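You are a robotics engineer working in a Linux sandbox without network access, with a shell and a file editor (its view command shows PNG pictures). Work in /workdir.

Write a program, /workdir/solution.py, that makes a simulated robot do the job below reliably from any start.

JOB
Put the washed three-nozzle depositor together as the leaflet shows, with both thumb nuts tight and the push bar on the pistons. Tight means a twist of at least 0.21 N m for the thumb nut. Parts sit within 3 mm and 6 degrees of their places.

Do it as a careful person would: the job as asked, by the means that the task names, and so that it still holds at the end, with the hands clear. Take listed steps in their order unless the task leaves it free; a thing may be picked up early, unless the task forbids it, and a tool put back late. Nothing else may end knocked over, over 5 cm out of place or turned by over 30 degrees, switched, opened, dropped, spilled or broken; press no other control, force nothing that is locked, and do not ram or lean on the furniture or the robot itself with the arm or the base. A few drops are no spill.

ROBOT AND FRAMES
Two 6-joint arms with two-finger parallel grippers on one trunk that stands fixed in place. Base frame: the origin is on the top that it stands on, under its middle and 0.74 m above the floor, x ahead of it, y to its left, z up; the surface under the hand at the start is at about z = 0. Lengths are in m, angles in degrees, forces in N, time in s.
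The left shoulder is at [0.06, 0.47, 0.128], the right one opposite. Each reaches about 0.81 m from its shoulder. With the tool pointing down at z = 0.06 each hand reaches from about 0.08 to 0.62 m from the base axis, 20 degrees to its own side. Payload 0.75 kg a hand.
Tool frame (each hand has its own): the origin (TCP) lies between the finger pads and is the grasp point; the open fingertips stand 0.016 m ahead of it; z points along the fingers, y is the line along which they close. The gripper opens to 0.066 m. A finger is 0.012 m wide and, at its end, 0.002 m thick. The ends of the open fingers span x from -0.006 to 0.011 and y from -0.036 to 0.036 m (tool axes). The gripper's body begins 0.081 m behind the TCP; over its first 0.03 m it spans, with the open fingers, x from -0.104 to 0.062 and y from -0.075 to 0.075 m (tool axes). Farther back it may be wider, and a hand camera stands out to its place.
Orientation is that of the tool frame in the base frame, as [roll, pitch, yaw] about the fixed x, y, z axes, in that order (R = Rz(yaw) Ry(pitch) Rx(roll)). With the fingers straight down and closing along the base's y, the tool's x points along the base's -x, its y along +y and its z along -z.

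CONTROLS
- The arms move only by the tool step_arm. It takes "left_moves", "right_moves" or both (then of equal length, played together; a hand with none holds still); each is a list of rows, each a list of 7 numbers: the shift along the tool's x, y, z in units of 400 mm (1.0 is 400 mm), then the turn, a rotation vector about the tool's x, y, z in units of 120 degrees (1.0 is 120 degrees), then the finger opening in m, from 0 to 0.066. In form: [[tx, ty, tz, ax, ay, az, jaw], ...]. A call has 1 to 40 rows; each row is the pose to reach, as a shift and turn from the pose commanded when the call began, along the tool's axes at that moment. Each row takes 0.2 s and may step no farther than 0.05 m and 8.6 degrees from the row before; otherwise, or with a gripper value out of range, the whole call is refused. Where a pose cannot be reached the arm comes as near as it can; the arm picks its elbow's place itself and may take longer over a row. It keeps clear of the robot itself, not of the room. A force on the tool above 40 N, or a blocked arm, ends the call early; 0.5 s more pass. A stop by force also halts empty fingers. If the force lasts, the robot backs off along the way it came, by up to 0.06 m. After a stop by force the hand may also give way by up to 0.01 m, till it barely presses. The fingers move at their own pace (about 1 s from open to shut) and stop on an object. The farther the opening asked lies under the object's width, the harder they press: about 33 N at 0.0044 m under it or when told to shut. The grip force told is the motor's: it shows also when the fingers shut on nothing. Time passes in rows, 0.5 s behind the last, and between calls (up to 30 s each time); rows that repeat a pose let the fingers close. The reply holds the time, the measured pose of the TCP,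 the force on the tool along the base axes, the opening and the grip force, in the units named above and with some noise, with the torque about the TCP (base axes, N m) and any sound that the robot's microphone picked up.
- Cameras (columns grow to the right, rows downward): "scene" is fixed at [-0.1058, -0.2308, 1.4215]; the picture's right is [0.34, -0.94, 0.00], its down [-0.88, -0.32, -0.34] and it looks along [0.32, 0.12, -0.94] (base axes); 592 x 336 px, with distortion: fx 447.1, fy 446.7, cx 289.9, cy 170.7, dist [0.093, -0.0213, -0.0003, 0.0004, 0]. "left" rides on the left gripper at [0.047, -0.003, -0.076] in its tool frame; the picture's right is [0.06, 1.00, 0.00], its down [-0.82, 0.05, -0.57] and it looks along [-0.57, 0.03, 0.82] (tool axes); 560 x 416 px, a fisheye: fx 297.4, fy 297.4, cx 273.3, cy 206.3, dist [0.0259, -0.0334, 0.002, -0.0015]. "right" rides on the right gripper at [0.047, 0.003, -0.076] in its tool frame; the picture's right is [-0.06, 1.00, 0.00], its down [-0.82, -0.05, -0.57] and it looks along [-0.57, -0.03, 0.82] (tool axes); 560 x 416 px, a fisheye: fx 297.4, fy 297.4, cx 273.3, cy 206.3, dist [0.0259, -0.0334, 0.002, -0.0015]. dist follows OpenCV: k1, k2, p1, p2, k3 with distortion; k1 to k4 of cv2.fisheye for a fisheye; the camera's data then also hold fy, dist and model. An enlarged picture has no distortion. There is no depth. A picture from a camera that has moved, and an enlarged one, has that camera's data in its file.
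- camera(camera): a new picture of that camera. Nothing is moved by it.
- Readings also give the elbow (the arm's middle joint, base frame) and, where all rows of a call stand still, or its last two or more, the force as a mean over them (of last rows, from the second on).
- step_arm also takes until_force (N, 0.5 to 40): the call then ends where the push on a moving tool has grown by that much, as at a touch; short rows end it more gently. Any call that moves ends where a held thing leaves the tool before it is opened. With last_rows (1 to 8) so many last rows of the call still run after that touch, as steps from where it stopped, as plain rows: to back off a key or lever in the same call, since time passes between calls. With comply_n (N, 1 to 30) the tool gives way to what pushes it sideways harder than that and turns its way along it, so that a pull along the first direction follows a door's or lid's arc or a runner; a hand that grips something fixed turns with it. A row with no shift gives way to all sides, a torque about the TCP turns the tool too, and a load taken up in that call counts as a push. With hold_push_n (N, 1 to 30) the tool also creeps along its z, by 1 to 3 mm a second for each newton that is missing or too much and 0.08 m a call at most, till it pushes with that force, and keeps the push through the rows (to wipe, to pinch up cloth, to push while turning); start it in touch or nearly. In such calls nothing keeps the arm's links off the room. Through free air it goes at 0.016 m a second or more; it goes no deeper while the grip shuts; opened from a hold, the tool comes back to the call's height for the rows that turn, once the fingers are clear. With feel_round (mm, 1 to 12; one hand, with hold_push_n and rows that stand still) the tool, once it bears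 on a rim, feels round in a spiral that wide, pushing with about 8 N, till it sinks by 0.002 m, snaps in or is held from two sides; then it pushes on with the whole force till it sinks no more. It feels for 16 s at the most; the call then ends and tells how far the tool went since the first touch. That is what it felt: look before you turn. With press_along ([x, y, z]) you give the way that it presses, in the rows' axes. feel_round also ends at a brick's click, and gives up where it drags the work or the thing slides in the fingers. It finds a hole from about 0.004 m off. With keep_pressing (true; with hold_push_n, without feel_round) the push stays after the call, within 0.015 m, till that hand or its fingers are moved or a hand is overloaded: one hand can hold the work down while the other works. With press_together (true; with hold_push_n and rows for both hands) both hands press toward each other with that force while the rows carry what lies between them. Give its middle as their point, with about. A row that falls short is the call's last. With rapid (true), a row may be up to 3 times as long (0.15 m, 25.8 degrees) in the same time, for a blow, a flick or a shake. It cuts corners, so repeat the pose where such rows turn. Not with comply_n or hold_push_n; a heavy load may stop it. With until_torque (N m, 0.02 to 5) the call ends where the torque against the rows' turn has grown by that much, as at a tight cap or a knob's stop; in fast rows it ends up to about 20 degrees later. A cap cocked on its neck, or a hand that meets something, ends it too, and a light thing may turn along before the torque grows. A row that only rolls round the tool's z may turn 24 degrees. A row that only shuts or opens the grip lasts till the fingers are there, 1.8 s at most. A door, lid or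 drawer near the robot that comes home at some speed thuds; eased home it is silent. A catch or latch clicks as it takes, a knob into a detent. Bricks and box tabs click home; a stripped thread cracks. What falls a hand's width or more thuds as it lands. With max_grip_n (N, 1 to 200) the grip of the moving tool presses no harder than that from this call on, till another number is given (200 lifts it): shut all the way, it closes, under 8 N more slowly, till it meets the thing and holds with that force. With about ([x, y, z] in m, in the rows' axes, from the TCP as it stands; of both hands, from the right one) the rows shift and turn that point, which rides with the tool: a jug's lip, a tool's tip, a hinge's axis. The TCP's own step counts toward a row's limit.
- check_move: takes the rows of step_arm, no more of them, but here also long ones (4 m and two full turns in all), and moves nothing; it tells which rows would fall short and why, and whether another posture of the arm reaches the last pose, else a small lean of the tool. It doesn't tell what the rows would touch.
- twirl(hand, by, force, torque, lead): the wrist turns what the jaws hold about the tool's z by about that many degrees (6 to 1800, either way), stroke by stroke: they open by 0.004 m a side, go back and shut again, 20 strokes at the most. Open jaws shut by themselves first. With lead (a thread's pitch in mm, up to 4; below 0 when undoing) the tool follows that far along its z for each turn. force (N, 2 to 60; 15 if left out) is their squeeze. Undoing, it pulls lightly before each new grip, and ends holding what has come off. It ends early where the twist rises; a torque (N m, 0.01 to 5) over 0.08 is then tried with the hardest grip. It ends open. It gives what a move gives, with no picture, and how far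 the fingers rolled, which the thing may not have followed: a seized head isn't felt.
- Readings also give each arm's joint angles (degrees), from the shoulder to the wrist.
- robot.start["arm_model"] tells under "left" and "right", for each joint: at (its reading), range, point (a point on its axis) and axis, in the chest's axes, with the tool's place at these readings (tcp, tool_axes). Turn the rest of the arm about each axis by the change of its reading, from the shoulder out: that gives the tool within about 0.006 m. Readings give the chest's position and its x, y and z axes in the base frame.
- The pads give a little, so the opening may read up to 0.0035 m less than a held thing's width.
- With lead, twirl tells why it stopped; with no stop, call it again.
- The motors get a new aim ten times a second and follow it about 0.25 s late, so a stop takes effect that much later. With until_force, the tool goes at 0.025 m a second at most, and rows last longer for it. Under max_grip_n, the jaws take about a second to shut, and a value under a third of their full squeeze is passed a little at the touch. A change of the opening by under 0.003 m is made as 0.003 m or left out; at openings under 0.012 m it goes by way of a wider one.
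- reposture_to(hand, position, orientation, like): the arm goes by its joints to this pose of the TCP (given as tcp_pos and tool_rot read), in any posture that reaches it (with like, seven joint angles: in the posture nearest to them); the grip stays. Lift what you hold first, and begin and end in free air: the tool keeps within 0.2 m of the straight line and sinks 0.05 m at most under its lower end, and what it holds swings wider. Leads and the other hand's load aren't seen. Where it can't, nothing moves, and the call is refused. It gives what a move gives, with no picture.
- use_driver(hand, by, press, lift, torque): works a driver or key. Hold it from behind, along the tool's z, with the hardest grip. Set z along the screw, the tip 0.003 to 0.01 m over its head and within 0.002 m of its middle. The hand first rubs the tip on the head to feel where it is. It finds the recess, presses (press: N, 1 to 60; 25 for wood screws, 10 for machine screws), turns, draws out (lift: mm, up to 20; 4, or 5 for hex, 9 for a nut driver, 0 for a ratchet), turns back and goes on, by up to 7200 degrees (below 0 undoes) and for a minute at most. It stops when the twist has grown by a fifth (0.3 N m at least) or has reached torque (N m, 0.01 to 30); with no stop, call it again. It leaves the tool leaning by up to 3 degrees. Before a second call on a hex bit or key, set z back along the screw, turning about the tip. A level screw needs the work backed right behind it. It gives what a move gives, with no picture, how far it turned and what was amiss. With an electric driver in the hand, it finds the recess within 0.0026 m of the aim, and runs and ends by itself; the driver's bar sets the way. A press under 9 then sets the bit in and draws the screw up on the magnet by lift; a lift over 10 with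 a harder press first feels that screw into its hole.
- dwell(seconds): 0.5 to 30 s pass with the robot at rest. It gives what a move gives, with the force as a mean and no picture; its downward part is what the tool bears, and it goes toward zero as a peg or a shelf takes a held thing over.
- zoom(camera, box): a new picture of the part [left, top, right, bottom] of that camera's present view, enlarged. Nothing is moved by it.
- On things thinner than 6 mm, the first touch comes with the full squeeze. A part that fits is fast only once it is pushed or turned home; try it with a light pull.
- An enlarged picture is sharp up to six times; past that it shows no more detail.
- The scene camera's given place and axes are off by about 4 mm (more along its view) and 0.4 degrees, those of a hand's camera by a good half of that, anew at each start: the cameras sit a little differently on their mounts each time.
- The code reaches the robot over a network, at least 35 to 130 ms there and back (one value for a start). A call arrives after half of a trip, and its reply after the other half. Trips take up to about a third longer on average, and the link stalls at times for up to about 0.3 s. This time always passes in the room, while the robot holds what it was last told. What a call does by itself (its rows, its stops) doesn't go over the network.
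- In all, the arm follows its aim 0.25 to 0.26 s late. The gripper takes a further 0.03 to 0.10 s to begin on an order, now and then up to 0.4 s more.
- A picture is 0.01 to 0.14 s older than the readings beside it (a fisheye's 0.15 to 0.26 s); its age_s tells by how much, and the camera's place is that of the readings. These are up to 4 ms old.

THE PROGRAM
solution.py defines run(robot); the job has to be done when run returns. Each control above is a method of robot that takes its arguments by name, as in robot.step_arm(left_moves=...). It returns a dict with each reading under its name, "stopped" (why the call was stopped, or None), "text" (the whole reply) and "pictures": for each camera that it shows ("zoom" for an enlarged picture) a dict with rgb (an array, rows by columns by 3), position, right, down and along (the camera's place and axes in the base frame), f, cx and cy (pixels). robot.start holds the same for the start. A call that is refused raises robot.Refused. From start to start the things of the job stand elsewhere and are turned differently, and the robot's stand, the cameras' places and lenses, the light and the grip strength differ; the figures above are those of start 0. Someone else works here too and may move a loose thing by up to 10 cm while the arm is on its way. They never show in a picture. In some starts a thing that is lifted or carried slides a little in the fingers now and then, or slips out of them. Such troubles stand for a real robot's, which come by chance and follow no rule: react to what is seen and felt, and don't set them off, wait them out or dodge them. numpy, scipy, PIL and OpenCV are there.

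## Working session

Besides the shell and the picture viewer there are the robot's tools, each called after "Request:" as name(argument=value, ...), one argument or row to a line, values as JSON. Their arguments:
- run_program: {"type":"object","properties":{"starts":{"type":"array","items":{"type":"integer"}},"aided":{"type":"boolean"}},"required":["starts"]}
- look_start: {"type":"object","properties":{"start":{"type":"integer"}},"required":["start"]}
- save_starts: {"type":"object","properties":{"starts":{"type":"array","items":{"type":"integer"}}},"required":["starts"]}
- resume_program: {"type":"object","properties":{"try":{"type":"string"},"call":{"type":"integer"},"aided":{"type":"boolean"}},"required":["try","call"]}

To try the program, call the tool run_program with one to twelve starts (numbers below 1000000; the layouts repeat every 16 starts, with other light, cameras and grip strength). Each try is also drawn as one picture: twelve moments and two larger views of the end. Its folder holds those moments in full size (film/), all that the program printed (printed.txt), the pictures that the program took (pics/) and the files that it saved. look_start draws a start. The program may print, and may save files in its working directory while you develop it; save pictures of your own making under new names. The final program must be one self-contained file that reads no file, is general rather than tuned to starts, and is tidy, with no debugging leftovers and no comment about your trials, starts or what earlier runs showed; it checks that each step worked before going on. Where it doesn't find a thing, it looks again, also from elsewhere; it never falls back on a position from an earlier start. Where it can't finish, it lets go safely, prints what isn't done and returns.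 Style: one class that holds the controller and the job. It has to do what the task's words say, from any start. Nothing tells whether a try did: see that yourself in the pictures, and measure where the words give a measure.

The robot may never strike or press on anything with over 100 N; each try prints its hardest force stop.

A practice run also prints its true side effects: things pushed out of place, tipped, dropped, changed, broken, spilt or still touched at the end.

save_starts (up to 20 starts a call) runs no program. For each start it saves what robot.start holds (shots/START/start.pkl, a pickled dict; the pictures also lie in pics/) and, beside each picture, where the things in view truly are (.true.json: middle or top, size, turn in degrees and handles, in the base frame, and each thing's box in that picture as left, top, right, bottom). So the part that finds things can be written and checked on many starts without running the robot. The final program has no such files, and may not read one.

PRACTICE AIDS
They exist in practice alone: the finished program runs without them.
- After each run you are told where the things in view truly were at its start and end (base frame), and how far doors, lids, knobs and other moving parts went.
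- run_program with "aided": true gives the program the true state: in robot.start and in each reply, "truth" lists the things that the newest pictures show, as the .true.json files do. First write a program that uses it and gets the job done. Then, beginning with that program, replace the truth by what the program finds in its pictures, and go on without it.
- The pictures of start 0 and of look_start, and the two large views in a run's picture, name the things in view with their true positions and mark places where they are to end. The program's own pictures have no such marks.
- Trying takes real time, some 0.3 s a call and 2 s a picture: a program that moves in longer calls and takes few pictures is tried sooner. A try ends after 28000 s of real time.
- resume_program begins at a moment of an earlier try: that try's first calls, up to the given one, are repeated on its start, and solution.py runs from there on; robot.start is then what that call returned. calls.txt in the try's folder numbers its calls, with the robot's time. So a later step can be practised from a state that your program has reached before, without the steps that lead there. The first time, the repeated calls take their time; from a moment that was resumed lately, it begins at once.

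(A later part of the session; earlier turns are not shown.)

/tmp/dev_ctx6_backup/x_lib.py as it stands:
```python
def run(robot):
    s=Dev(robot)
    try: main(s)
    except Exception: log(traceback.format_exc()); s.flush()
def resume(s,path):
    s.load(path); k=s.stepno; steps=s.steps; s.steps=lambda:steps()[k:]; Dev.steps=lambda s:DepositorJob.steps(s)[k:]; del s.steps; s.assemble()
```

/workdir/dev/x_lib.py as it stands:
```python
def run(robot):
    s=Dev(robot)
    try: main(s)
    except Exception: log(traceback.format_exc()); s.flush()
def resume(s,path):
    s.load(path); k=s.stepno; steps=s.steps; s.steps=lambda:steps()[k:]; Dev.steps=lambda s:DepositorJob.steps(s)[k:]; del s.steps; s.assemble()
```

View /workdir/pics/s.png

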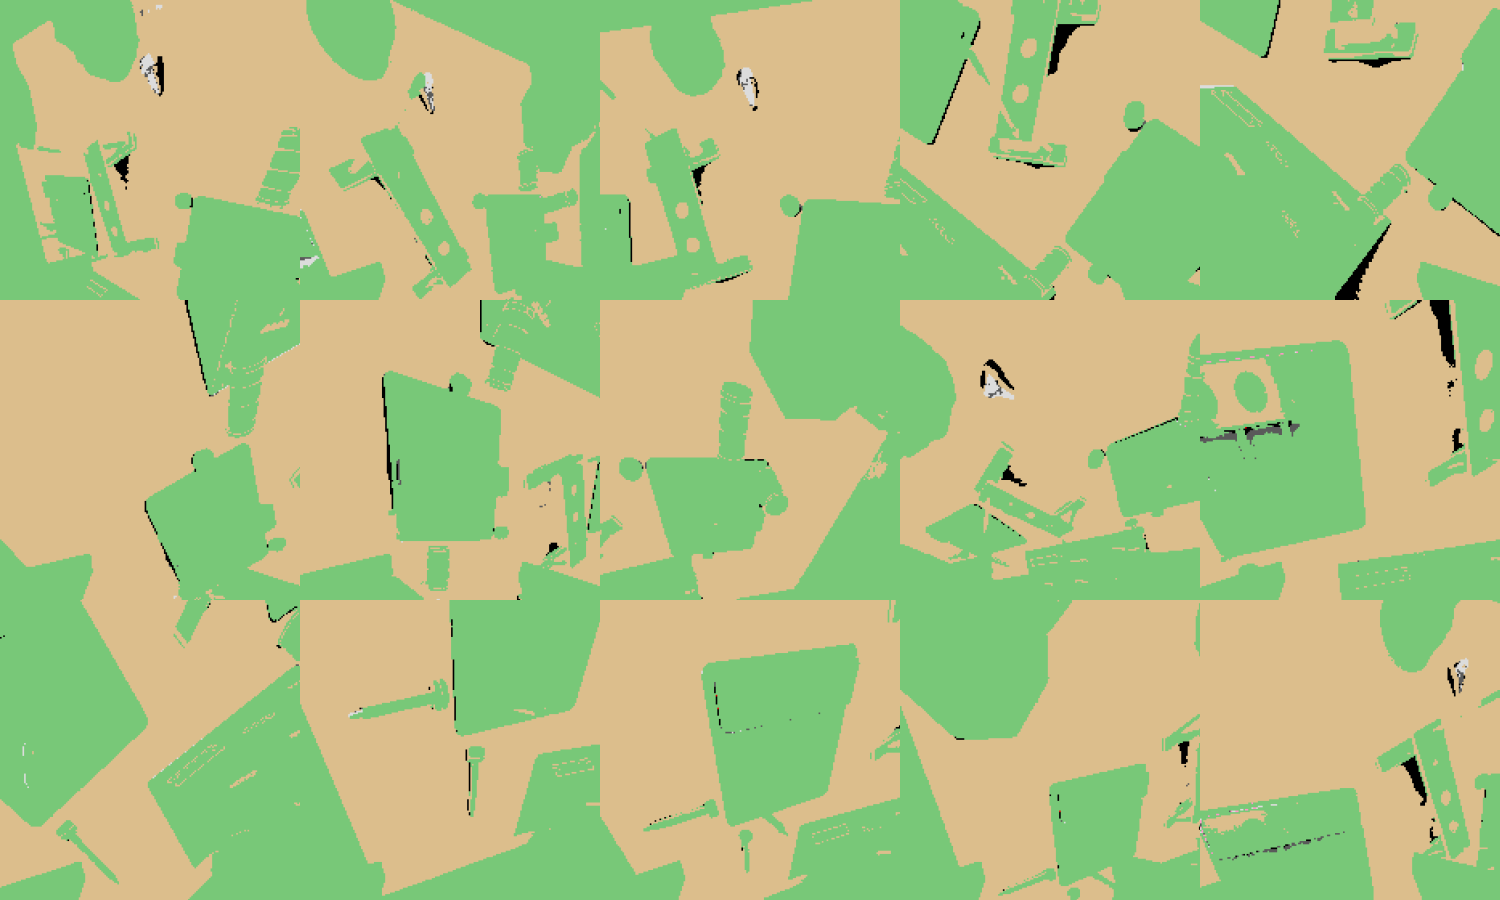

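```bash
cd /workdir; ls dev; wc -l dev/*.py; cat build.sh; ls /tmp/t*.py
```

```text
a_geom.py
b_parts.py
base.py
c_vision.py
cal1.py
cal10.py
cal11.py
cal12.py
cal13.py
cal2.py
cal3.py
cal4.py
cal5.py
cal6.py
cal7.pkl
cal7.py
cal8.py
cal9.py
cal_fit.py
cal_shapes.py
d_arm.py
det.py
det2.py
e1.py
e2.py
e3.py
e4.py
e5.py
e6.py
e_find.py
f_grips.py
fing.py
fing2.py
fr_test.py
g_core.py
h_moves.py
i_find.py
j_job.py
k_run.py
kin.py
lib.py
off.py
offd.py
old
plan_check.py
rec.py
sheet.py
stat.py
sub.py
t1.py
v.py
x_1.py
x_10.py
x_2.py
x_3.py
x_4.py
x_5.py
x_6.py
x_7.py
x_8.py
x_9.py
x_all.py
x_lib.py
x_survey.py
z_dev.py
   201 dev/a_geom.py
   140 dev/b_parts.py
    46 dev/base.py
   214 dev/c_vision.py
    26 dev/cal1.py
    10 dev/cal10.py
    15 dev/cal11.py
    22 dev/cal12.py
    18 dev/cal13.py
    25 dev/cal2.py
    18 dev/cal3.py
    13 dev/cal4.py
    20 dev/cal5.py
    15 dev/cal6.py
    33 dev/cal7.py
    32 dev/cal8.py
    11 dev/cal9.py
    32 dev/cal_fit.py
   129 dev/cal_shapes.py
   116 dev/d_arm.py
    39 dev/det.py
    18 dev/det2.py
    17 dev/e1.py
    33 dev/e2.py
    37 dev/e3.py
    15 dev/e4.py
    19 dev/e5.py
    26 dev/e6.py
   218 dev/e_find.py
    70 dev/f_grips.py
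    20 dev/fing.py
    38 dev/fing2.py
    36 dev/fr_test.py
   340 dev/g_core.py
   259 dev/h_moves.py
   125 dev/i_find.py
   288 dev/j_job.py
     4 dev/k_run.py
    34 dev/kin.py
    49 dev/lib.py
    40 dev/off.py
    12 dev/offd.py
    24 dev/plan_check.py
    12 dev/rec.py
    17 dev/sheet.py
     5 dev/stat.py
     6 dev/sub.py
     7 dev/t1.py
    11 dev/v.py
    27 dev/x_1.py
    11 dev/x_10.py
    51 dev/x_2.py
    40 dev/x_3.py
    15 dev/x_4.py
    14 dev/x_5.py
    34 dev/x_6.py
    24 dev/x_7.py
    18 dev/x_8.py
    27 dev/x_9.py
     1 dev/x_all.py
     6 dev/x_lib.py
     4 dev/x_survey.py
   114 dev/z_dev.py
  3341 total
#!/bin/bash
# build.sh [experiment]: with an argument adds the dev wrapper and dev/x_<name>.py
cd /workdir/dev
cat a_geom.py b_parts.py c_vision.py d_arm.py e_find.py f_grips.py g_core.py h_moves.py i_find.py j_job.py > ../solution.py 2>/dev/null
if [ -n "$1" ]; then cat z_dev.py x_lib.py x_$1.py >> ../solution.py; else cat k_run.py >> ../solution.py; fi
python3 -m py_compile ../solution.py
/tmp/t.py
/tmp/t2.py
```

```bash
cd /workdir; cat dev/e_find.py
```

```text
# ---------------------------------------------------------------- searching several views for a shape

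WOOD, BLUISH, SCARLET, PINK, BLACK, DUSKY, GREY = 1 << np.arange(7, dtype=np.uint8)
CELL = 3
PLAIN = BLACK | DUSKY | GREY | PINK

# For each shape: how many there are, its colours, the tilts that it rests at, the heights in mm that it stands at
# on the table, on a drainer and on the frame, and the least share of its edges and of its colours that must show.
Kind = collections.namedtuple("Kind", "count colours tilts levels support fill")
KINDS = {LEFT_DRAINER: Kind(1, BLUISH, (0,), (0, 0, 0), 0.3, 0.45),
         RIGHT_DRAINER: Kind(1, BLUISH, (0,), (0, 0, 0), 0.3, 0.45),
         LEAFLET: Kind(1, PLAIN | SCARLET, (0,), (0, 0, 0), 0.27, 0.45),
         FRAME: Kind(1, DUSKY | GREY, (0,), (0, 0, 0), 0.27, 0.45),
         PLATE: Kind(1, SCARLET, (0,), (0, 20, 142), 0.35, 0.45),
         BAR: Kind(1, BLACK | DUSKY, (0,), (0, 20, 190), 0.35, 0.45),
         BARREL: Kind(3, PLAIN | SCARLET, (0, 90), (0, BOARD_TOP, DECK), 0.31, 0.3),
         PISTON: Kind(3, PLAIN, (0, 95.5), (0, BOARD_TOP, 76), 0.3, 0.45),
         NOZZLE: Kind(3, PLAIN, (0, 72), (0, 18, 32), 0.42, 0.3),
         NUT: Kind(2, BLACK | DUSKY, (0, 38), (0, BOARD_TOP, 157.5), 0.38, 0.5)}
DRAINERS = LEFT_DRAINER, RIGHT_DRAINER
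FURNITURE = DRAINERS + (LEAFLET, FRAME)
PARTS = PLATE, BAR, BARREL, NOZZLE, NUT, PISTON


def colours_of(view):
    """A colour class for each cell of a view, judged against the wood of the table, which is the warmest plain thing."""
    r, g, b = np.log(view.rgb[CELL // 2::CELL, CELL // 2::CELL] + 6).transpose(2, 0, 1)
    warmth, redness = r - b, r + b - 2 * g
    plain = (redness < np.median(redness) + 0.15) & (g > np.median(g) - 0.4)
    wood = plain & (warmth > np.percentile(warmth[plain], 90) - 0.15)
    warmth, redness, light = (layer - np.median(layer[wood]) for layer in (warmth, redness, g))
    blue = np.median(np.r_[warmth[warmth < -0.7], -0.95])
    return np.select([warmth < blue + 0.15, redness > 0.55, light < -0.7, warmth > -0.14, light < -0.25, redness > 0.13],
                     [BLUISH, SCARLET, BLACK, WOOD, DUSKY, PINK], GREY).astype(np.uint8)


def grown(mask, cells=1):
    return cv2.dilate(mask.astype(np.uint8), np.ones((2 * cells + 1,) * 2, np.uint8)) > 0


def sight_of(view, camera, surroundings):
    """A view with its camera's pose, the colours that each cell may show as it is, and where a thing could hide."""
    colours = colours_of(view)
    ways = rays(view, camera, np.indices(colours.shape)[::-1].transpose(1, 2, 0) * CELL + CELL // 2)
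    floor = camera[:3, 3] + ways * camera[2, 3] / np.maximum(-ways[..., 2:], 0.05)
    beyond = ((floor[..., :2] < WORK_LOW) | (floor[..., :2] > WORK_HIGH)).any(axis=-1)
    beyond = grown(beyond | blocked(camera[:3, 3], floor.reshape(-1, 3), surroundings).reshape(colours.shape), 3)
    return Record(view=view, camera=camera, bodies=list(surroundings), colours=colours, ways=ways, floor=floor,
                  explained=np.where(beyond, np.uint8(255), WOOD), screened=beyond)


def explain(sight, T, form):
    """Note in a sight that a thing stands at T."""
    def covered(solids):
        return blocked(sight.camera[:3, 3], sight.floor.reshape(-1, 3), [(T, solids)]).reshape(sight.colours.shape)

    sight.bodies.append((T, form.solids))
    inside = covered(form.solids)
    if form in DRAINERS:
        sight.explained[grown(inside)] |= BLUISH
        sight.explained[grown(inside) & grown(~inside)] |= GREY | DUSKY
        sight.screened |= covered([part for part in form.solids if part.corners[:, 2].max() > 0.02])
    else:
        sight.explained[grown(covered([solid(part.corners / MM) for part in form.solids]))] = 255
        sight.screened |= inside


def evidence_in(sight, form):
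    """For each cell: 1 where a colour of the shape is unexplained, -1 where the background shows, else 0."""
    palette = KINDS[form].colours
    fresh = sight.colours & palette & ~sight.explained > 0
    bare = (sight.colours & (WOOD | BLUISH) & ~palette > 0) & ~sight.screened
    return np.pad(fresh.astype(np.float32) - bare, 1)


def isolated(evidence):
    """Evidence for a small thing, which counts the less the more there is round it."""
    return np.where(evidence > 0, 1 - cv2.GaussianBlur(evidence.clip(0), (0, 0), 6), 0.6 * evidence)


@functools.lru_cache
def skin_of(form):
    """Points spread evenly over a shape's surface, and their normals, each as long as its share of the area."""
    points, normals = [], []
    hulls = [ConvexHull(part.corners) for part in form.solids]
    share = sum(hull.area for hull in hulls) / (800 if form in FURNITURE else 240)
    for part, hull in zip(form.solids, hulls):
        a, b, c = hull.points[hull.simplices].transpose(1, 0, 2)
        k = np.searchsorted(np.cumsum(np.linalg.norm(np.cross(b - a, c - a), axis=1) / 2), np.arange(share / 2, hull.area, share))
        s, t = (np.arange(len(k))[:, None] * (0.7549, 0.5698) % 1).T[..., None]
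        at = a[k] + np.sqrt(s) * ((b - a)[k] + t * (c - b)[k])
        solid_there = (np.linalg.norm(at[:, None, :2] - part.holes[:, :2], axis=2) > part.holes[:, 2]).all(axis=1)
        points.append(at[solid_there])
        normals.append(hull.equations[k[solid_there], :3] * share)
    return np.vstack(points).astype(np.float32), np.vstack(normals).astype(np.float32)


def coverage(sight, evidence, form, T):
    """For poses T: the sum of the evidence within the shape's outline, in pixels."""
    (points, normals), view, total = skin_of(form), sight.view, np.zeros(len(T))
    local = (inverse(sight.camera) @ T).astype(np.float32)
    reach = np.linalg.norm(points, axis=1).max() * 1.6
    near = (np.abs(local[:, :2, 3] + local[:, 2:3, 3] * (view.centre - view.size / 2) / view.f)
            < local[:, 2:3, 3] * view.size / 2 / view.f + reach).all(axis=1)
    local = local[near]
    x, y, z = (local[:, :3, :3].reshape(-1, 3) @ points.T + local[:, :3, 3].reshape(-1, 1)).reshape(-1, 3, len(points)).transpose(1, 0, 2)
    scale = np.float32(view.f) / np.maximum(z, 0.03)
    u, v = (np.clip(slope * scale / CELL + np.float32((centre + 0.5) / CELL + 1), 0, len(evidence) - 1).astype(np.int32)
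            for slope, centre in zip((x, y), view.centre))
    facing = np.einsum("nij,ni->nj", local[:, :3, :3], local[:, :3, 3]) @ normals.T + (points * normals).sum(axis=1)
    total[near] = (evidence.ravel().take(v * len(evidence) + u) * np.abs(facing) * scale * scale * scale).sum(axis=1) / view.f / 2
    return total


def lowest(form, R):
    return (R[..., 2, :] @ form.corners.T).min(axis=-1)


def set_down(form, T, free, things):
    """The poses T, but for those that are free, each brought to rest on what stands under it."""
    under = np.zeros(len(T), int)
    for place, support in things:
        if support in DRAINERS + (FRAME,):
            over = T[:, :3, 3] * (1, 1, 0) + Z * (DECK - 4 if support is FRAME else 4) * MM
            under[gaps(over, place, support, 0.01) < 0.007] = 1 + (support is FRAME)
    level = np.where(T[:, 2, 2] > 0.999, np.take(KINDS[form].levels, under), np.take((0, BOARD_TOP, DECK), under)) * MM
    T[~free, 2, 3] = (level - lowest(form, T[:, :3, :3]))[~free]
    return T


def borne(form, T, things):
    """Whether a shape at T has the table or a thing close enough to rest on."""
    corners = apply(T, form.corners)
    return min([corners[:, 2].min()] + [gaps(corners, *thing, 0.02).min() for thing in things]) < 0.012


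def seeds_for(form, sights, evidences, rng, count=5000):
    """Poses that put the shape behind unexplained cells, and which of them are free to tilt, not resting flat."""
    cells = [np.argwhere(evidence[1:-1, 1:-1] > 0) for evidence in evidences]
    ways = np.vstack([sight.ways[tuple(at.T)] for sight, at in zip(sights, cells)])
    eyes = np.repeat([sight.camera[:3, 3] for sight in sights], [len(at) for at in cells], axis=0)
    k = rng.integers(len(ways), size=count)
    tilts, levels = KINDS[form].tilts, KINDS[form].levels
    free = rng.random(count) < 0.5 * (form not in FURNITURE)
    tilt = np.where(free, np.arccos(rng.uniform(-1, 1, count)), rng.choice(tilts, count) * DEG)
    R = about(Z, rng.uniform(0, 2 * np.pi, count)) @ about(Y, tilt) @ about(Z, free * rng.uniform(0, 2 * np.pi, count))
    level = np.where(tilt > 0, free * rng.exponential(10, count), rng.choice(levels, count)) * MM - lowest(form, R)
    offset = np.einsum("nij,nj->ni", R, rng.choice(skin_of(form)[0], count))
    hit = eyes[k] + ways[k] * ((level + offset[:, 2] - eyes[k, 2]) / np.minimum(ways[k, 2], -0.05))[:, None]
    return poses(hit - offset, R), free


def distinct(form, T, scores, count, apart):
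    """The best few of the poses T, such that some point of the shape lies that far apart in any two."""
    marks = T[:, None, :3, 3] + np.array([Z * 0, Z * form.height] + [X * 0.1] * (not form.round)) @ np.swapaxes(T[:, :3, :3], 1, 2)
    chosen, scores = [], scores.copy()
    while len(chosen) < count and scores.max() > 0:
        chosen.append(scores.argmax())
        scores[np.linalg.norm(marks - marks[chosen[-1]], axis=2).max(axis=1) < apart] = 0
    return chosen


def colour_search(form, sights, things, rng):
    """The few poses in which a shape explains the most of what is unexplained in the sights."""
    evidences = [evidence_in(sight, form) for sight in sights]
    if max(evidence.max() for evidence in evidences) <= 0:
        return []
    weighed = [isolated(evidence) for evidence in evidences] if form in (NOZZLE, NUT, PISTON) else evidences
    middle = Z * form.height / 2
    size = np.linalg.norm(form.corners - middle, axis=1).max()

    def score(T):
        return sum(coverage(*each, form, T) for each in zip(sights, weighed)) * (T[:, 2, 3] + lowest(form, T[:, :3, :3]) > -3 * MM)

    def best_of_both_kinds(count, apart):
        return [k for kind in (False, True) for k in distinct(form, T, scores * (free == kind), count, apart * size)]

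    T, free = seeds_for(form, sights, evidences, rng)
    scores = score(set_down(form, T, free, things))
    keep = best_of_both_kinds(20, 0.5)
    T, free, scores = T[keep], free[keep], scores[keep]
    for scale in np.geomspace(0.25 * size, 0.02 * size, 12) if keep else ():
        steps = rng.normal(size=(len(T), 30, 6)) * np.where(free[:, None], 1, (1, 1, 0, 0, 0, 1))[:, None] * scale
        steps *= np.linspace(0, 1.5, 30)[:, None] * np.r_[np.ones(3), np.full(3, 1.5 / size)]
        R = Rotation.from_rotvec(steps[..., 3:].reshape(-1, 3)).as_matrix().reshape(len(T), -1, 3, 3) @ T[:, None, :3, :3]
        tries = poses((T[:, :3, 3] + T[:, :3, :3] @ middle)[:, None] + steps[..., :3] - R @ middle, R).reshape(-1, 4, 4)
        scores = score(set_down(form, tries, np.repeat(free, 30), things)).reshape(len(T), -1)
        T, scores = tries[30 * np.arange(len(T)) + scores.argmax(axis=1)], scores.max(axis=1)
    found = []
    for k in best_of_both_kinds(8 if form in DRAINERS else 5, 0.5 if form is BARREL else 0.25) if keep else ():
        net, telling, whole = np.array([[coverage(sight, each, form, T[k:k + 1])[0] for each in (evidence, np.abs(evidence), np.pad(1 + 0 * evidence[1:-1, 1:-1], 1))]
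                                        for sight, evidence in zip(sights, evidences)]).T
        found.append(Record(form=form, pose=T[k], free=free[k], area=scores[k], fill=net.sum() / (0.7 * telling + 0.3 * whole).sum(),
                            sights=[sights[i] for i in np.argsort(-net) if net[i] > 0.1 * net.max()]))
    return found


def search(form, sights, things, rng):
    """Where a shape may stand, likeliest first: found by its colours, then fitted and judged by its edges."""
    found = []
    for each in colour_search(form, sights, things, rng):
        slack = spread_of(12, 3) if form in DRAINERS else spread_of(3, 10) if each.free else spread_of((3, 3, 0.5), (0.2, 0.2, 4))
        to_origin = carried(apply(each.pose, Z * form.height / 2), each.pose[:3, 3])
        groups = [[sight] for sight in each.sights[:4]] if form in DRAINERS else [each.sights[:5]]
        fits = [(fit(group, each.pose, to_origin @ slack @ to_origin.T, form, rng), group) for group in groups]
        fits = [(result, group) for result, group in fits if result and result.support > KINDS[form].support]
        if fits and len(each.sights) > 1 and each.fill > KINDS[form].fill and borne(form, each.pose, things):
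            each.fit, each.sights = max(fits, key=lambda pair: pair[0].count * (pair[0].support - 0.35))
            each.merit = each.fit.support + 0.2 * each.fill - (0.04 if form.round else 0.12) * each.free
            each.merit -= 0.3 * (form is NOZZLE and each.pose[2, 2] < 0.95)
            if form is LEAFLET:
                each.merit *= each.area ** 2
            if form in DRAINERS:
                each.merit = sum(result.count * (result.support - 0.35) for result, _ in fits) / 500
            found.append(each)
    return sorted(found, key=lambda each: -each.merit)
```

```bash
cd /workdir; cat dev/i_find.py dev/j_job.py
```

```text
    # ------------------------------------------------------------ finding things

    def stand_over(self, point):
        """Have a free hand look down at a point, from another side than of late; gives its arm, or None if neither can."""
        point = np.clip(point, (0.16, -0.42, 0), (0.5, 0.42, 0.15))
        used = [way for spot, way in self.looks[-30:] if np.linalg.norm((spot - point)[:2]) < 0.05]
        tilt, heading, roll = np.radians(box((2, 15, 30, 42), range(0, 360, 30), range(0, 360, 30))).T
        R = about(Z, heading) @ about(Y, -tilt) @ about(Z, roll - heading) @ DOWN
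        tools = poses(point + R[..., 2] * (OVERLOOK - point[2]) / R[:, 2:, 2] - R[..., 0] * 0.047, R)
        cost = 1.5 * tilt ** 2 + 0.3 * np.sin(roll) ** 2 + sum(2 * np.exp(-((R[..., 2] - way) ** 2).sum(axis=1) / 0.12) for way in used)
        best = Record(cost=np.inf, arm=None)
        for arm in [arm for arm in self.arms if not arm.held]:
            q = self.joints(arm, tools)
            total = cost + 0.3 * strain(q) + 0.1 * np.abs(q - arm.q).sum(axis=1) + 0.3 * arm.parked
            few = np.argsort(total)[:100]
            total = total[few] + np.where(self.clearance(arm, q[few], hand_balls(WIDE_OPEN), 0.02).min(axis=1) < 1, np.inf, 0)
            if total.min() < best.cost:
                k = few[total.argmin()]
                best = Record(cost=total.min(), arm=arm, q=q[k], way=R[k, :, 2])
        if best.arm:
            self.looks.append((point, best.way))
            best.arm.jaw = WIDE_OPEN * MM
            self.travel(best.arm, best.q)
        return best.arm

    def overview(self, arm):
        """A picture of all that the fingers don't hide."""
        return self.view(arm, apply(self.where(arm.camera), 0.3 * np.array(box((-0.72, 0.72), (-1.5, -0.06), (1,)))), 0)

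    def sight(self, view):
        """What a view shows that isn't known yet, once the landmarks in it have told where its camera was."""
        arm = view.arm
        self.recall(view)
        for thing in [thing for thing in self.things if thing.form.name in LANDMARKS] + [arm.hand]:
            self.measure(view, arm, thing)
        sight = sight_of(view, self.where(arm.camera), [(self.where(arm), arm.hand.form.solids), (np.eye(4), MAST.solids + BASES.solids)])
        for thing in self.things:
            explain(sight, self.where(thing), thing.form)
        return sight

    def scene(self):
        return [(self.where(thing), thing.form) for thing in self.things]

    def missing(self, form):
        return KINDS[form].count - sum(thing.form is form for thing in self.things)

    def study(self, views):
        """Search the views for whatever is missing: large things first, and among the rest always the surest."""
        for forms in (DRAINERS, (LEAFLET, FRAME), PARTS, PARTS):
            sights, found = [self.sight(view) for view in views if any(map(self.missing, forms))], {}
            while sights:
                for form in forms:
                    if self.missing(form) and form not in found:
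                        found[form] = search(form, sights, self.scene(), self.rng)[:1]
                if not any(found.values()):
                    break
                best = max(sum(found.values(), []), key=lambda each: each.merit)
                self.adopt(best)
                for sight in sights:
                    explain(sight, best.fit.pose, best.form)
                found = {form: each for form, each in found.items()
                         if not each or gaps(apply(each[0].pose, form.corners), best.pose, best.form, 0.02).min() > 0.01}

    def adopt(self, found):
        form, T = found.form, found.fit.pose
        if form in DRAINERS:
            view = found.sights[0].view
            self.recall(view)
            found.fit.seen_at = self.where(view.arm.camera) @ inverse(found.sights[0].camera) @ found.fit.seen_at
            self.absorb(view.arm, self.new_thing(form, found.pose, spread_of((20, 20, 0.1), (0.03, 0.03, 5))), found.fit)
        elif form in FURNITURE:
            thing = self.new_thing(form, flat_pose(*T[:2, 3], yaw_of(T)), spread_of((2, 2, 0.1), (0.03, 0.03, 1)))
            self.frame = thing if form is FRAME else self.frame
        else:
            self.new_thing(form, T, spread_of(2, 4) if found.free else spread_of((1.5, 1.5, 0.5), (0.2, 0.2, 1.5)))

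    def review(self, views, thing):
        """If a large thing doesn't show where it was, search for it nearby."""
        supports = []
        for view in views:
            self.recall(view)
            supports.append(self.measure(view, view.arm, thing, self.slacks(thing)))
        if not any(supports) or max(filter(None, supports)) > SEEN:
            return
        self.things.remove(thing)
        found = search(thing.form, [self.sight(view) for view in views], self.scene(), self.rng)
        self.things.append(thing)
        if found and found[0].fit.support > SEEN and np.linalg.norm((found[0].fit.pose - thing.pose)[:2, 3]) < 0.15:
            T = found[0].fit.pose
            turned_round = thing.form is FRAME and T[:3, 0] @ thing.pose[:3, 0] < 0
            self.assume(thing, flat_pose(*T[:2, 3], yaw_of(T) + np.pi * turned_round), spread_of((3, 3, 0.1), (0.03, 0.03, 1.5)))

    def survey(self, near=None):
        """Look round afresh near a point, and over the whole table while that leaves something missing."""
        views = []
        for spots in [SPOTS if near is None else [near[:2]] * 3, SPOTS, SPOTS]:
            views += [self.overview(arm) for arm in (self.stand_over((x, y, 0.02)) for x, y in spots) if arm]
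            for thing in [thing for thing in self.things if thing.form.name not in LANDMARKS and thing.parent is None]:
                if spots is SPOTS or thing.form in PARTS and np.linalg.norm(self.where(thing)[:2, 3] - spots[0]) < 0.15:
                    self.forget(thing)
            for thing in [thing for thing in self.things if thing.form in FURNITURE]:
                self.review(views, thing)
            self.study(views)
            self.rest()
            if not any(map(self.missing, KINDS)):
                return
        if not self.frame:
            raise Setback("the frame can't be found")

    def find_tilt(self, view, arm, nut):
        """A nut's outline is much the same at any tilt, so it is tried at many."""
        camera, T, _ = self.seen_from(arm, nut)
        sights, middle = [Record(view=view, camera=camera, bodies=self.bodies(arm, nut))], apply(T, Z * NUT_MIDDLE)
        guesses = [T] + [pose(middle, turn(Z * heading) @ turn(Y * tilt * DEG)) @ pose(-Z * NUT_MIDDLE)
                         for tilt, count in ((0, 1), (25, 6), (50, 9), (80, 12), (115, 9), (150, 5), (180, 1))
                         for heading in np.arange(count) * 2 * np.pi / count]
        best = Record(support=0, pose=T)
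        for guess in guesses:
            to_origin = carried(middle, guess[:3, 3])
            found = fit(sights, guess, to_origin @ spread_of(2.5, 8) @ to_origin.T, NUT, self.rng)
            if found and found.support > best.support:
                best = found
        if best.support > WELL_SEEN:
            self.assume(nut, axial_pose(best.pose[:3, 3], best.pose[:3, 2]), spread_of(1, 1.5))

    # ------------------------------------------------------------ the frame

    def stud_costs(self, T):
        """For frame poses T: how hard it is for each arm to turn a nut on each stud."""
        tops = np.stack([(T @ (x * MM, 0, 0.172, 1))[..., :3] for x in STUDS], axis=-2)
        q = np.stack([self.joints(arm, poses(tops, DOWN)) for arm in self.arms])
        near_trunk = ((0.19 - np.linalg.norm(tops[..., :2], axis=-1)).clip(0) / 0.04) ** 2
        return 2 * strain(q * (1, 1, 1, 1, 1, 0)) + near_trunk

    def awkwardness(self, T):
        """For frame poses T: a cost of putting on the nuts, which lie on the left, and the plate and bar, on the right."""
        left, right = self.stud_costs(T)
        cost = np.minimum(left, right + 0.4).sum(axis=-1)
        for form, height in ((PLATE, 0.175), (BAR, 0.215)):
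            grips = GRIPS[form.name]
            tools = T[:, None, None] @ pose(Z * height) @ spins_of(form)[:, None] @ np.array([grip.tool for grip in grips])
            left, right = [(strain(self.joints(arm, tools)) + [grip.cost for grip in grips]).min(axis=(1, 2)) for arm in self.arms]
            cost += np.minimum(left + 2 * RELAY, right)
        return np.minimum(cost, 100)

    def frame_move(self):
        """A plan to slide the frame to where the hands can work on it with ease; None if it had better stay."""
        T, grips = self.where(self.frame), GRIPS[FRAME.name]
        start = np.array([*T[:2, 3], yaw_of(T)])
        goals = np.array(box(np.arange(0.18, 0.35, 0.015), np.arange(-0.02, 0.09, 0.015), start[2] + np.radians(np.arange(-100, 101, 10))))

        def flat(rows):
            return poses(rows * (1, 1, 0), about(Z, rows[..., 2]))

        costs = self.awkwardness(flat(goals)) + 0.8 + np.abs(goals - start) @ (2, 2, 0.4)
        own = self.bad_luck(grips, T) + [grip.cost for grip in grips]
        least, best = self.awkwardness(T[None])[0], None
        for k in np.argsort(costs)[:400]:
            if costs[k] >= least:
                break
            path = flat(np.linspace(start, goals[k], 8))
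            room = self.room_for(self.frame, path)
            if room.min() < min(room[0], 0.012) or room[-1] < 0.015:
                continue
            tools = path[:, None, None] @ spins_of(FRAME)[:, None] @ np.array([grip.tool for grip in grips])
            for arm in self.arms:
                q = self.joints(arm, tools)
                cost = costs[k] + 30 * max(0.04 - room[-1], 0) + 0.3 * strain(q).max(axis=0) + own
                cost[(np.abs(np.diff(q, axis=0)).max(axis=(0, -1)) > 0.6) | (np.abs(q[..., 5]).max(axis=0) > 140 * DEG)] = np.inf
                fine = cost < least
                if fine.any():
                    cost[fine] += np.where(self.clearance(arm, q[0, fine], hand_balls(WIDE_OPEN)).min(axis=-1) < 0.8, np.inf, 0)
                spin, g = np.unravel_index(cost.argmin(), cost.shape)
                if cost[spin, g] < least:
                    least, best = cost[spin, g], Record(thing=self.frame, arm=arm, grip=grips[g], stance=T, tool=tools[0, spin, g],
                                                        end=tools[-1, spin, g], seat=Record(pose=path[-1], on_frame=False))
        return best

    def slide_frame(self, plan):
        """Ease the frame's weight and slide it. It twists in the fingers, so it is looked at and the hand goes on."""
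        arm, frame, nominal = plan.arm, self.frame, self.frame.pose
        self.line(arm, shifted(self.where(arm), Z * 0.008))
        for _ in range(3):
            if self.line(arm, self.tool_over(plan, 0.008), step=0.004):
                break
            to_origin = carried(plan.grip.pinch, frame.pose[:3, 3])
            upright = self.where(arm)[2, :3]
            twist = spread_of(2, 1.5)
            twist[3:, 3:] += np.outer(upright, upright) * (10 * DEG) ** 2
            self.loosen(frame, to_origin @ twist @ to_origin.T)
            self.look(arm, [frame])
            miss = step_between(self.where(frame), self.where(frame) @ inverse(frame.pose) @ inverse(self.where(arm))
                                @ self.tool_over(plan, 0) @ frame.pose)
            if np.linalg.norm(miss[:2]) < 0.006 and abs(miss[5]) < 4 * DEG:
                break
        T = self.where(frame)
        T = flat_pose(*T[:2, 3], yaw_of(T))
        self.line(arm, shifted(self.where(arm), -Z * 0.008))
        self.line(arm, T @ inverse(nominal))
        self.let_go(arm)
        self.assume(frame, T, spread_of((3, 3, 0.1), (0.03, 0.03, 3)))
        if not self.look(arm, [frame])[0]:
            raise Setback("the frame isn't where it was put")

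    def set_frame(self):
        for _ in range(4):
            plan = self.frame_move()
            if plan is None:
                return
            if self.pick(plan):
                self.slide_frame(plan)

    # ------------------------------------------------------------ the nuts

    def roll(self, arm, by, step=23 * DEG, axis=0.0, lead=0.0, **options):
        """Turn the wrist about a line along the tool's z, at x = axis, advancing by lead for each turn."""
        while abs(by) > 1e-6:
            part = np.clip(by, -min(170 * DEG, 39 * step), min(170 * DEG, 39 * step))
            angles = np.linspace(0, part, 2 + int(abs(part) / step))[1:]
            stopped = self.send(arm, poses(X * axis + Z * lead * angles[:, None] / (2 * np.pi), about(Z, angles)) @ pose(-X * axis), **options)
            if stopped:
                return stopped
            by -= part
        return None

    def reach_nut(self, seat):
        """Put the open fingers of the better arm round a nut; gives the arm and the wrist's free range."""
        nut, side = seat.thing, int(seat.pose[0, 3] > 0)
        arm = self.arms[np.argmin(self.stud_costs(self.where(self.frame))[:, side])]
        self.trouble = self.where(nut)[:3, 3]
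        rolls = np.radians(np.arange(-160, 161, 10))
        q = np.tile(self.joints(arm, pose(self.place(seat)[:3, 3] + Z * NUT_GRIP, DOWN)), (len(rolls), 1))
        q[:, 5] = rolls
        free = np.isfinite(strain(q)) & (self.clearance(arm, q, hand_balls(44), ignore=[nut]).min(axis=1) > 0.5)
        runs = np.flatnonzero(np.diff(np.r_[False, free, False])).reshape(-1, 2) - (0, 1)
        if not len(runs) or np.diff(runs).max() < 6:
            raise Setback("a stud is out of reach")
        first, last = rolls[runs[np.diff(runs).argmax()]]
        q = self.joints(arm, pose(self.where(nut)[:3, 3] + Z * (NUT_GRIP + 0.028), DOWN))
        arm.jaw = 44 * MM
        self.travel(arm, np.r_[q[:5], first].clip(LOWEST, HIGHEST))
        self.centre_on(arm, seat, 0, 0.02, 2 * MM)
        self.line(arm, shifted(self.where(arm), -Z * 0.018))
        return arm, first, last

    def centre_on(self, arm, seat, axis, above, tolerance):
        """Look at the frame, which creeps while the nuts are turned, and set the hand upright over a nut."""
        self.loosen(self.frame, self.slacks(self.frame)[0])
        self.look_at_seat(arm, seat)
        R = self.where(arm)[:3, :3]
        goal = pose(self.where(seat.thing)[:3, 3] + Z * (NUT_GRIP + above), swing(R[:, 2], -Z) @ R) @ pose(-X * axis)
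        self.line(arm, goal)
        self.settle(arm, goal, np.zeros(3), np.array([1, 1, 1.6]) * tolerance)

    def stroke(self, arm, seat, first, by, force, **options):
        """Take a nut anew at that roll of the wrist and turn it down; gives why the turn ended early, if it did."""
        nut, axis = seat.thing, (PAD_MIDDLE if force > 10 else 1.5) * MM
        self.grip(arm, 40 * MM)
        self.roll(arm, first - arm.aim[5])
        self.centre_on(arm, seat, axis, 0, 0.7 * MM)
        self.grip(arm, 0, force)
        if not 24 * MM < arm.opening < 32 * MM:
            raise Setback("the fingers missed a thumb nut")
        before = arm.q[5]
        stopped = self.roll(arm, by, axis=axis, lead=PITCH, **options)
        nut.pose[2, 3] = max(nut.pose[2, 3] - 0.985 * PITCH * (arm.q[5] - before) / (2 * np.pi), seat.pose[2, 3])
        return stopped

    def leave_nut(self, arm):
        self.grip(arm, 44 * MM)
        self.line(arm, shifted(self.where(arm), Z * 0.028))

    def run_down(self, seat):
        """Turn a nut, by count, till just short of the plate, which one nut alone would tip up."""
        arm, first, last = self.reach_nut(seat)
        while (gap := seat.thing.pose[2, 3] - seat.pose[2, 3] - 0.4 * MM) > 0.1 * MM:
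            if self.stroke(arm, seat, first, min(last - first, gap / PITCH * 2 * np.pi), 10, until_torque=0.15):
                break
        self.leave_nut(arm)

    def tighten(self, seat, twist):
        """Turn a nut on till the wrist, which adds its own friction, reads that twist."""
        arm, first, last = self.reach_nut(seat)
        for _ in range(int(6 * np.pi / (last - first)) + 1):
            if self.stroke(arm, seat, first, last - first - 30 * DEG, 200, step=4 * DEG, until_torque=max(twist - 0.12, 0.1)):
                for _ in range(10):
                    if min(arm.twist, self.steady_twist(arm)) >= twist:
                        return self.leave_nut(arm)
                    self.roll(arm, 3 * DEG, axis=PAD_MIDDLE * MM)
        self.leave_nut(arm)
        raise Setback("a thumb nut doesn't come tight")

    def steady_twist(self, arm):
        self.rest()
        return arm.twist

    # ------------------------------------------------------------ the job

    def next_move(self, form, empty):
        """The part to take next and its seat: first any that is on the frame, else for the seat farthest from the parts."""
        things = [thing for thing in self.things if thing.form is form and thing not in [seat.thing for seat in self.seats]]
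        if not things:
            raise Setback(f"a {form.name} is missing")
        for thing in things:
            if gaps(apply(self.where(thing), form.corners), self.where(self.frame), FRAME, 0.01).min() < 0.004 or thing.parent:
                return thing, min(empty, key=lambda seat: np.linalg.norm((self.place(seat) - self.where(thing))[:2, 3]))
        side = np.sign(sum(self.where(thing)[1, 3] for thing in things))
        seat = min(empty, key=lambda seat: side * self.place(seat)[1, 3])
        return min(things, key=lambda thing: self.route(thing, seat, False).cost), seat

    def install(self, form):
        """Fill the seats for one kind of part, and look them over once more."""
        seats = [seat for seat in self.seats if seat.form is form]
        for _ in range(20):
            empty = [seat for seat in seats if not seat.thing]
            if not empty:
                arm = self.stand_over(self.where(self.frame)[:3, 3] + Z * seats[0].pose[2, 3])
                if all(self.check_seat(seat, seat.thing, arm) for seat in seats):
                    return
                continue
            thing, seat = self.next_move(form, empty)
            if thing.parent and self.check_seat(seat, thing):
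                continue
            plan = self.route(thing, seat, not thing.parent)
            if not np.isfinite(plan.cost):
                self.trouble, seat.tries = self.where(thing)[:3, 3], seat.tries + bool(thing.parent)
                raise Setback(f"a {form.name} is out of reach")
            if not self.pick(plan):
                continue
            self.bring(plan)
            if plan.seat is seat:
                seat.tries += 1
                self.check_seat(seat, thing, plan.arm)
            elif not self.look(plan.arm, [thing])[0]:
                raise Setback(f"the {form.name} didn't stay where it was put")
        raise Setback(f"a {form.name} won't sit right")

    def recover(self):
        """Let things come to rest, free the hands and look round again."""
        self.rest(2)
        for arm in self.arms:
            arm.grasp = arm.opening
            if arm.held and (arm.held is self.frame or arm.opening < EMPTY or self.seat_round(arm.held, -2 * MM)):
                self.trouble = self.where(arm.held)[:3, 3]
                self.let_go(arm)
            elif arm.held:
                self.lift(arm)
                self.survey(self.trouble)
                self.put_aside(arm)
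            elif arm.jaw == 0:
                self.leave_nut(arm)
        for thing in self.things:
            if thing.parent is None and (seat := self.seat_round(thing, 0.03)):
                self.assume(thing, seat.pose, spread_of(1, 1), self.frame)
        self.survey(self.trouble)

    def put_aside(self, arm):
        """Set the held part down on the table, if need be at the tilt that it was taken at."""
        thing, index = arm.held, self.arms.index(arm)
        k = GRIPS[thing.form.name].index(thing.grip)
        for tilts in (RESTING_TILTS[thing.form], (round(angle(thing.stance[:3, 2], Z) / DEG),)):
            options = [(self.holds(thing.form, rest.pose, 0.04, [thing]), rest) for rest in self.rests(thing, tilts)]
            (cost, tools), rest = min(options, key=lambda option: option[0][0][index, k] + 2 * option[1].cost - 3 * min(option[1].pose[0, 3], 0.2))
            if np.isfinite(cost[index, k]):
                plan = Record(arm=arm, thing=thing, seat=rest, end=tools[index, k])
                self.travel(arm, self.joints(arm, self.tool_over(plan, 0.04)))
                self.lower(plan)
                break
        self.trouble = self.where(thing)[:3, 3]
        self.let_go(arm)

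    def persist(self, step):
        """Do a step, taking stock after each setback; False if it fails time and again."""
        for attempt in range(8):
            try:
                if attempt:
                    self.recover()
                step()
                return True
            except (Setback, self.robot.Refused) as setback:
                print(f"Setback: {setback}.")
                self.mishaps.append((self.tried, self.trouble))
        return False

    def steps(self):
        first, second = [seat for seat in self.seats if seat.form is NUT]
        return [("finding the parts", self.survey),
                ("standing the frame within reach", self.set_frame),
                ("the nozzles", lambda: self.install(NOZZLE)),
                ("the barrels", lambda: self.install(BARREL)),
                ("the clamp plate", lambda: self.install(PLATE)),
                ("the thumb nuts", lambda: self.install(NUT)),
                ("running down the first nut", lambda: self.run_down(first)),
                ("running down the second nut", lambda: self.run_down(second)),
                ("snugging the second nut", lambda: self.tighten(second, SNUG)),
                ("tightening the first nut", lambda: self.tighten(first, TIGHT)),
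                ("tightening the second nut", lambda: self.tighten(second, TIGHT)),
                ("the pistons", lambda: self.install(PISTON)),
                ("the push bar", lambda: self.install(BAR))]

    def assemble(self):
        steps = self.steps()
        while steps and self.persist(steps[0][1]):
            steps.pop(0)
        self.persist(self.stand_clear)
        print("Not done: " + ", ".join(name for name, _ in steps) + "." if steps else "The depositor is put together.")

    def stand_clear(self):
        if any(arm.jaw == 0 for arm in self.arms):
            raise Setback("a hand is still shut")
        for arm in self.arms:
            self.park(arm)
```

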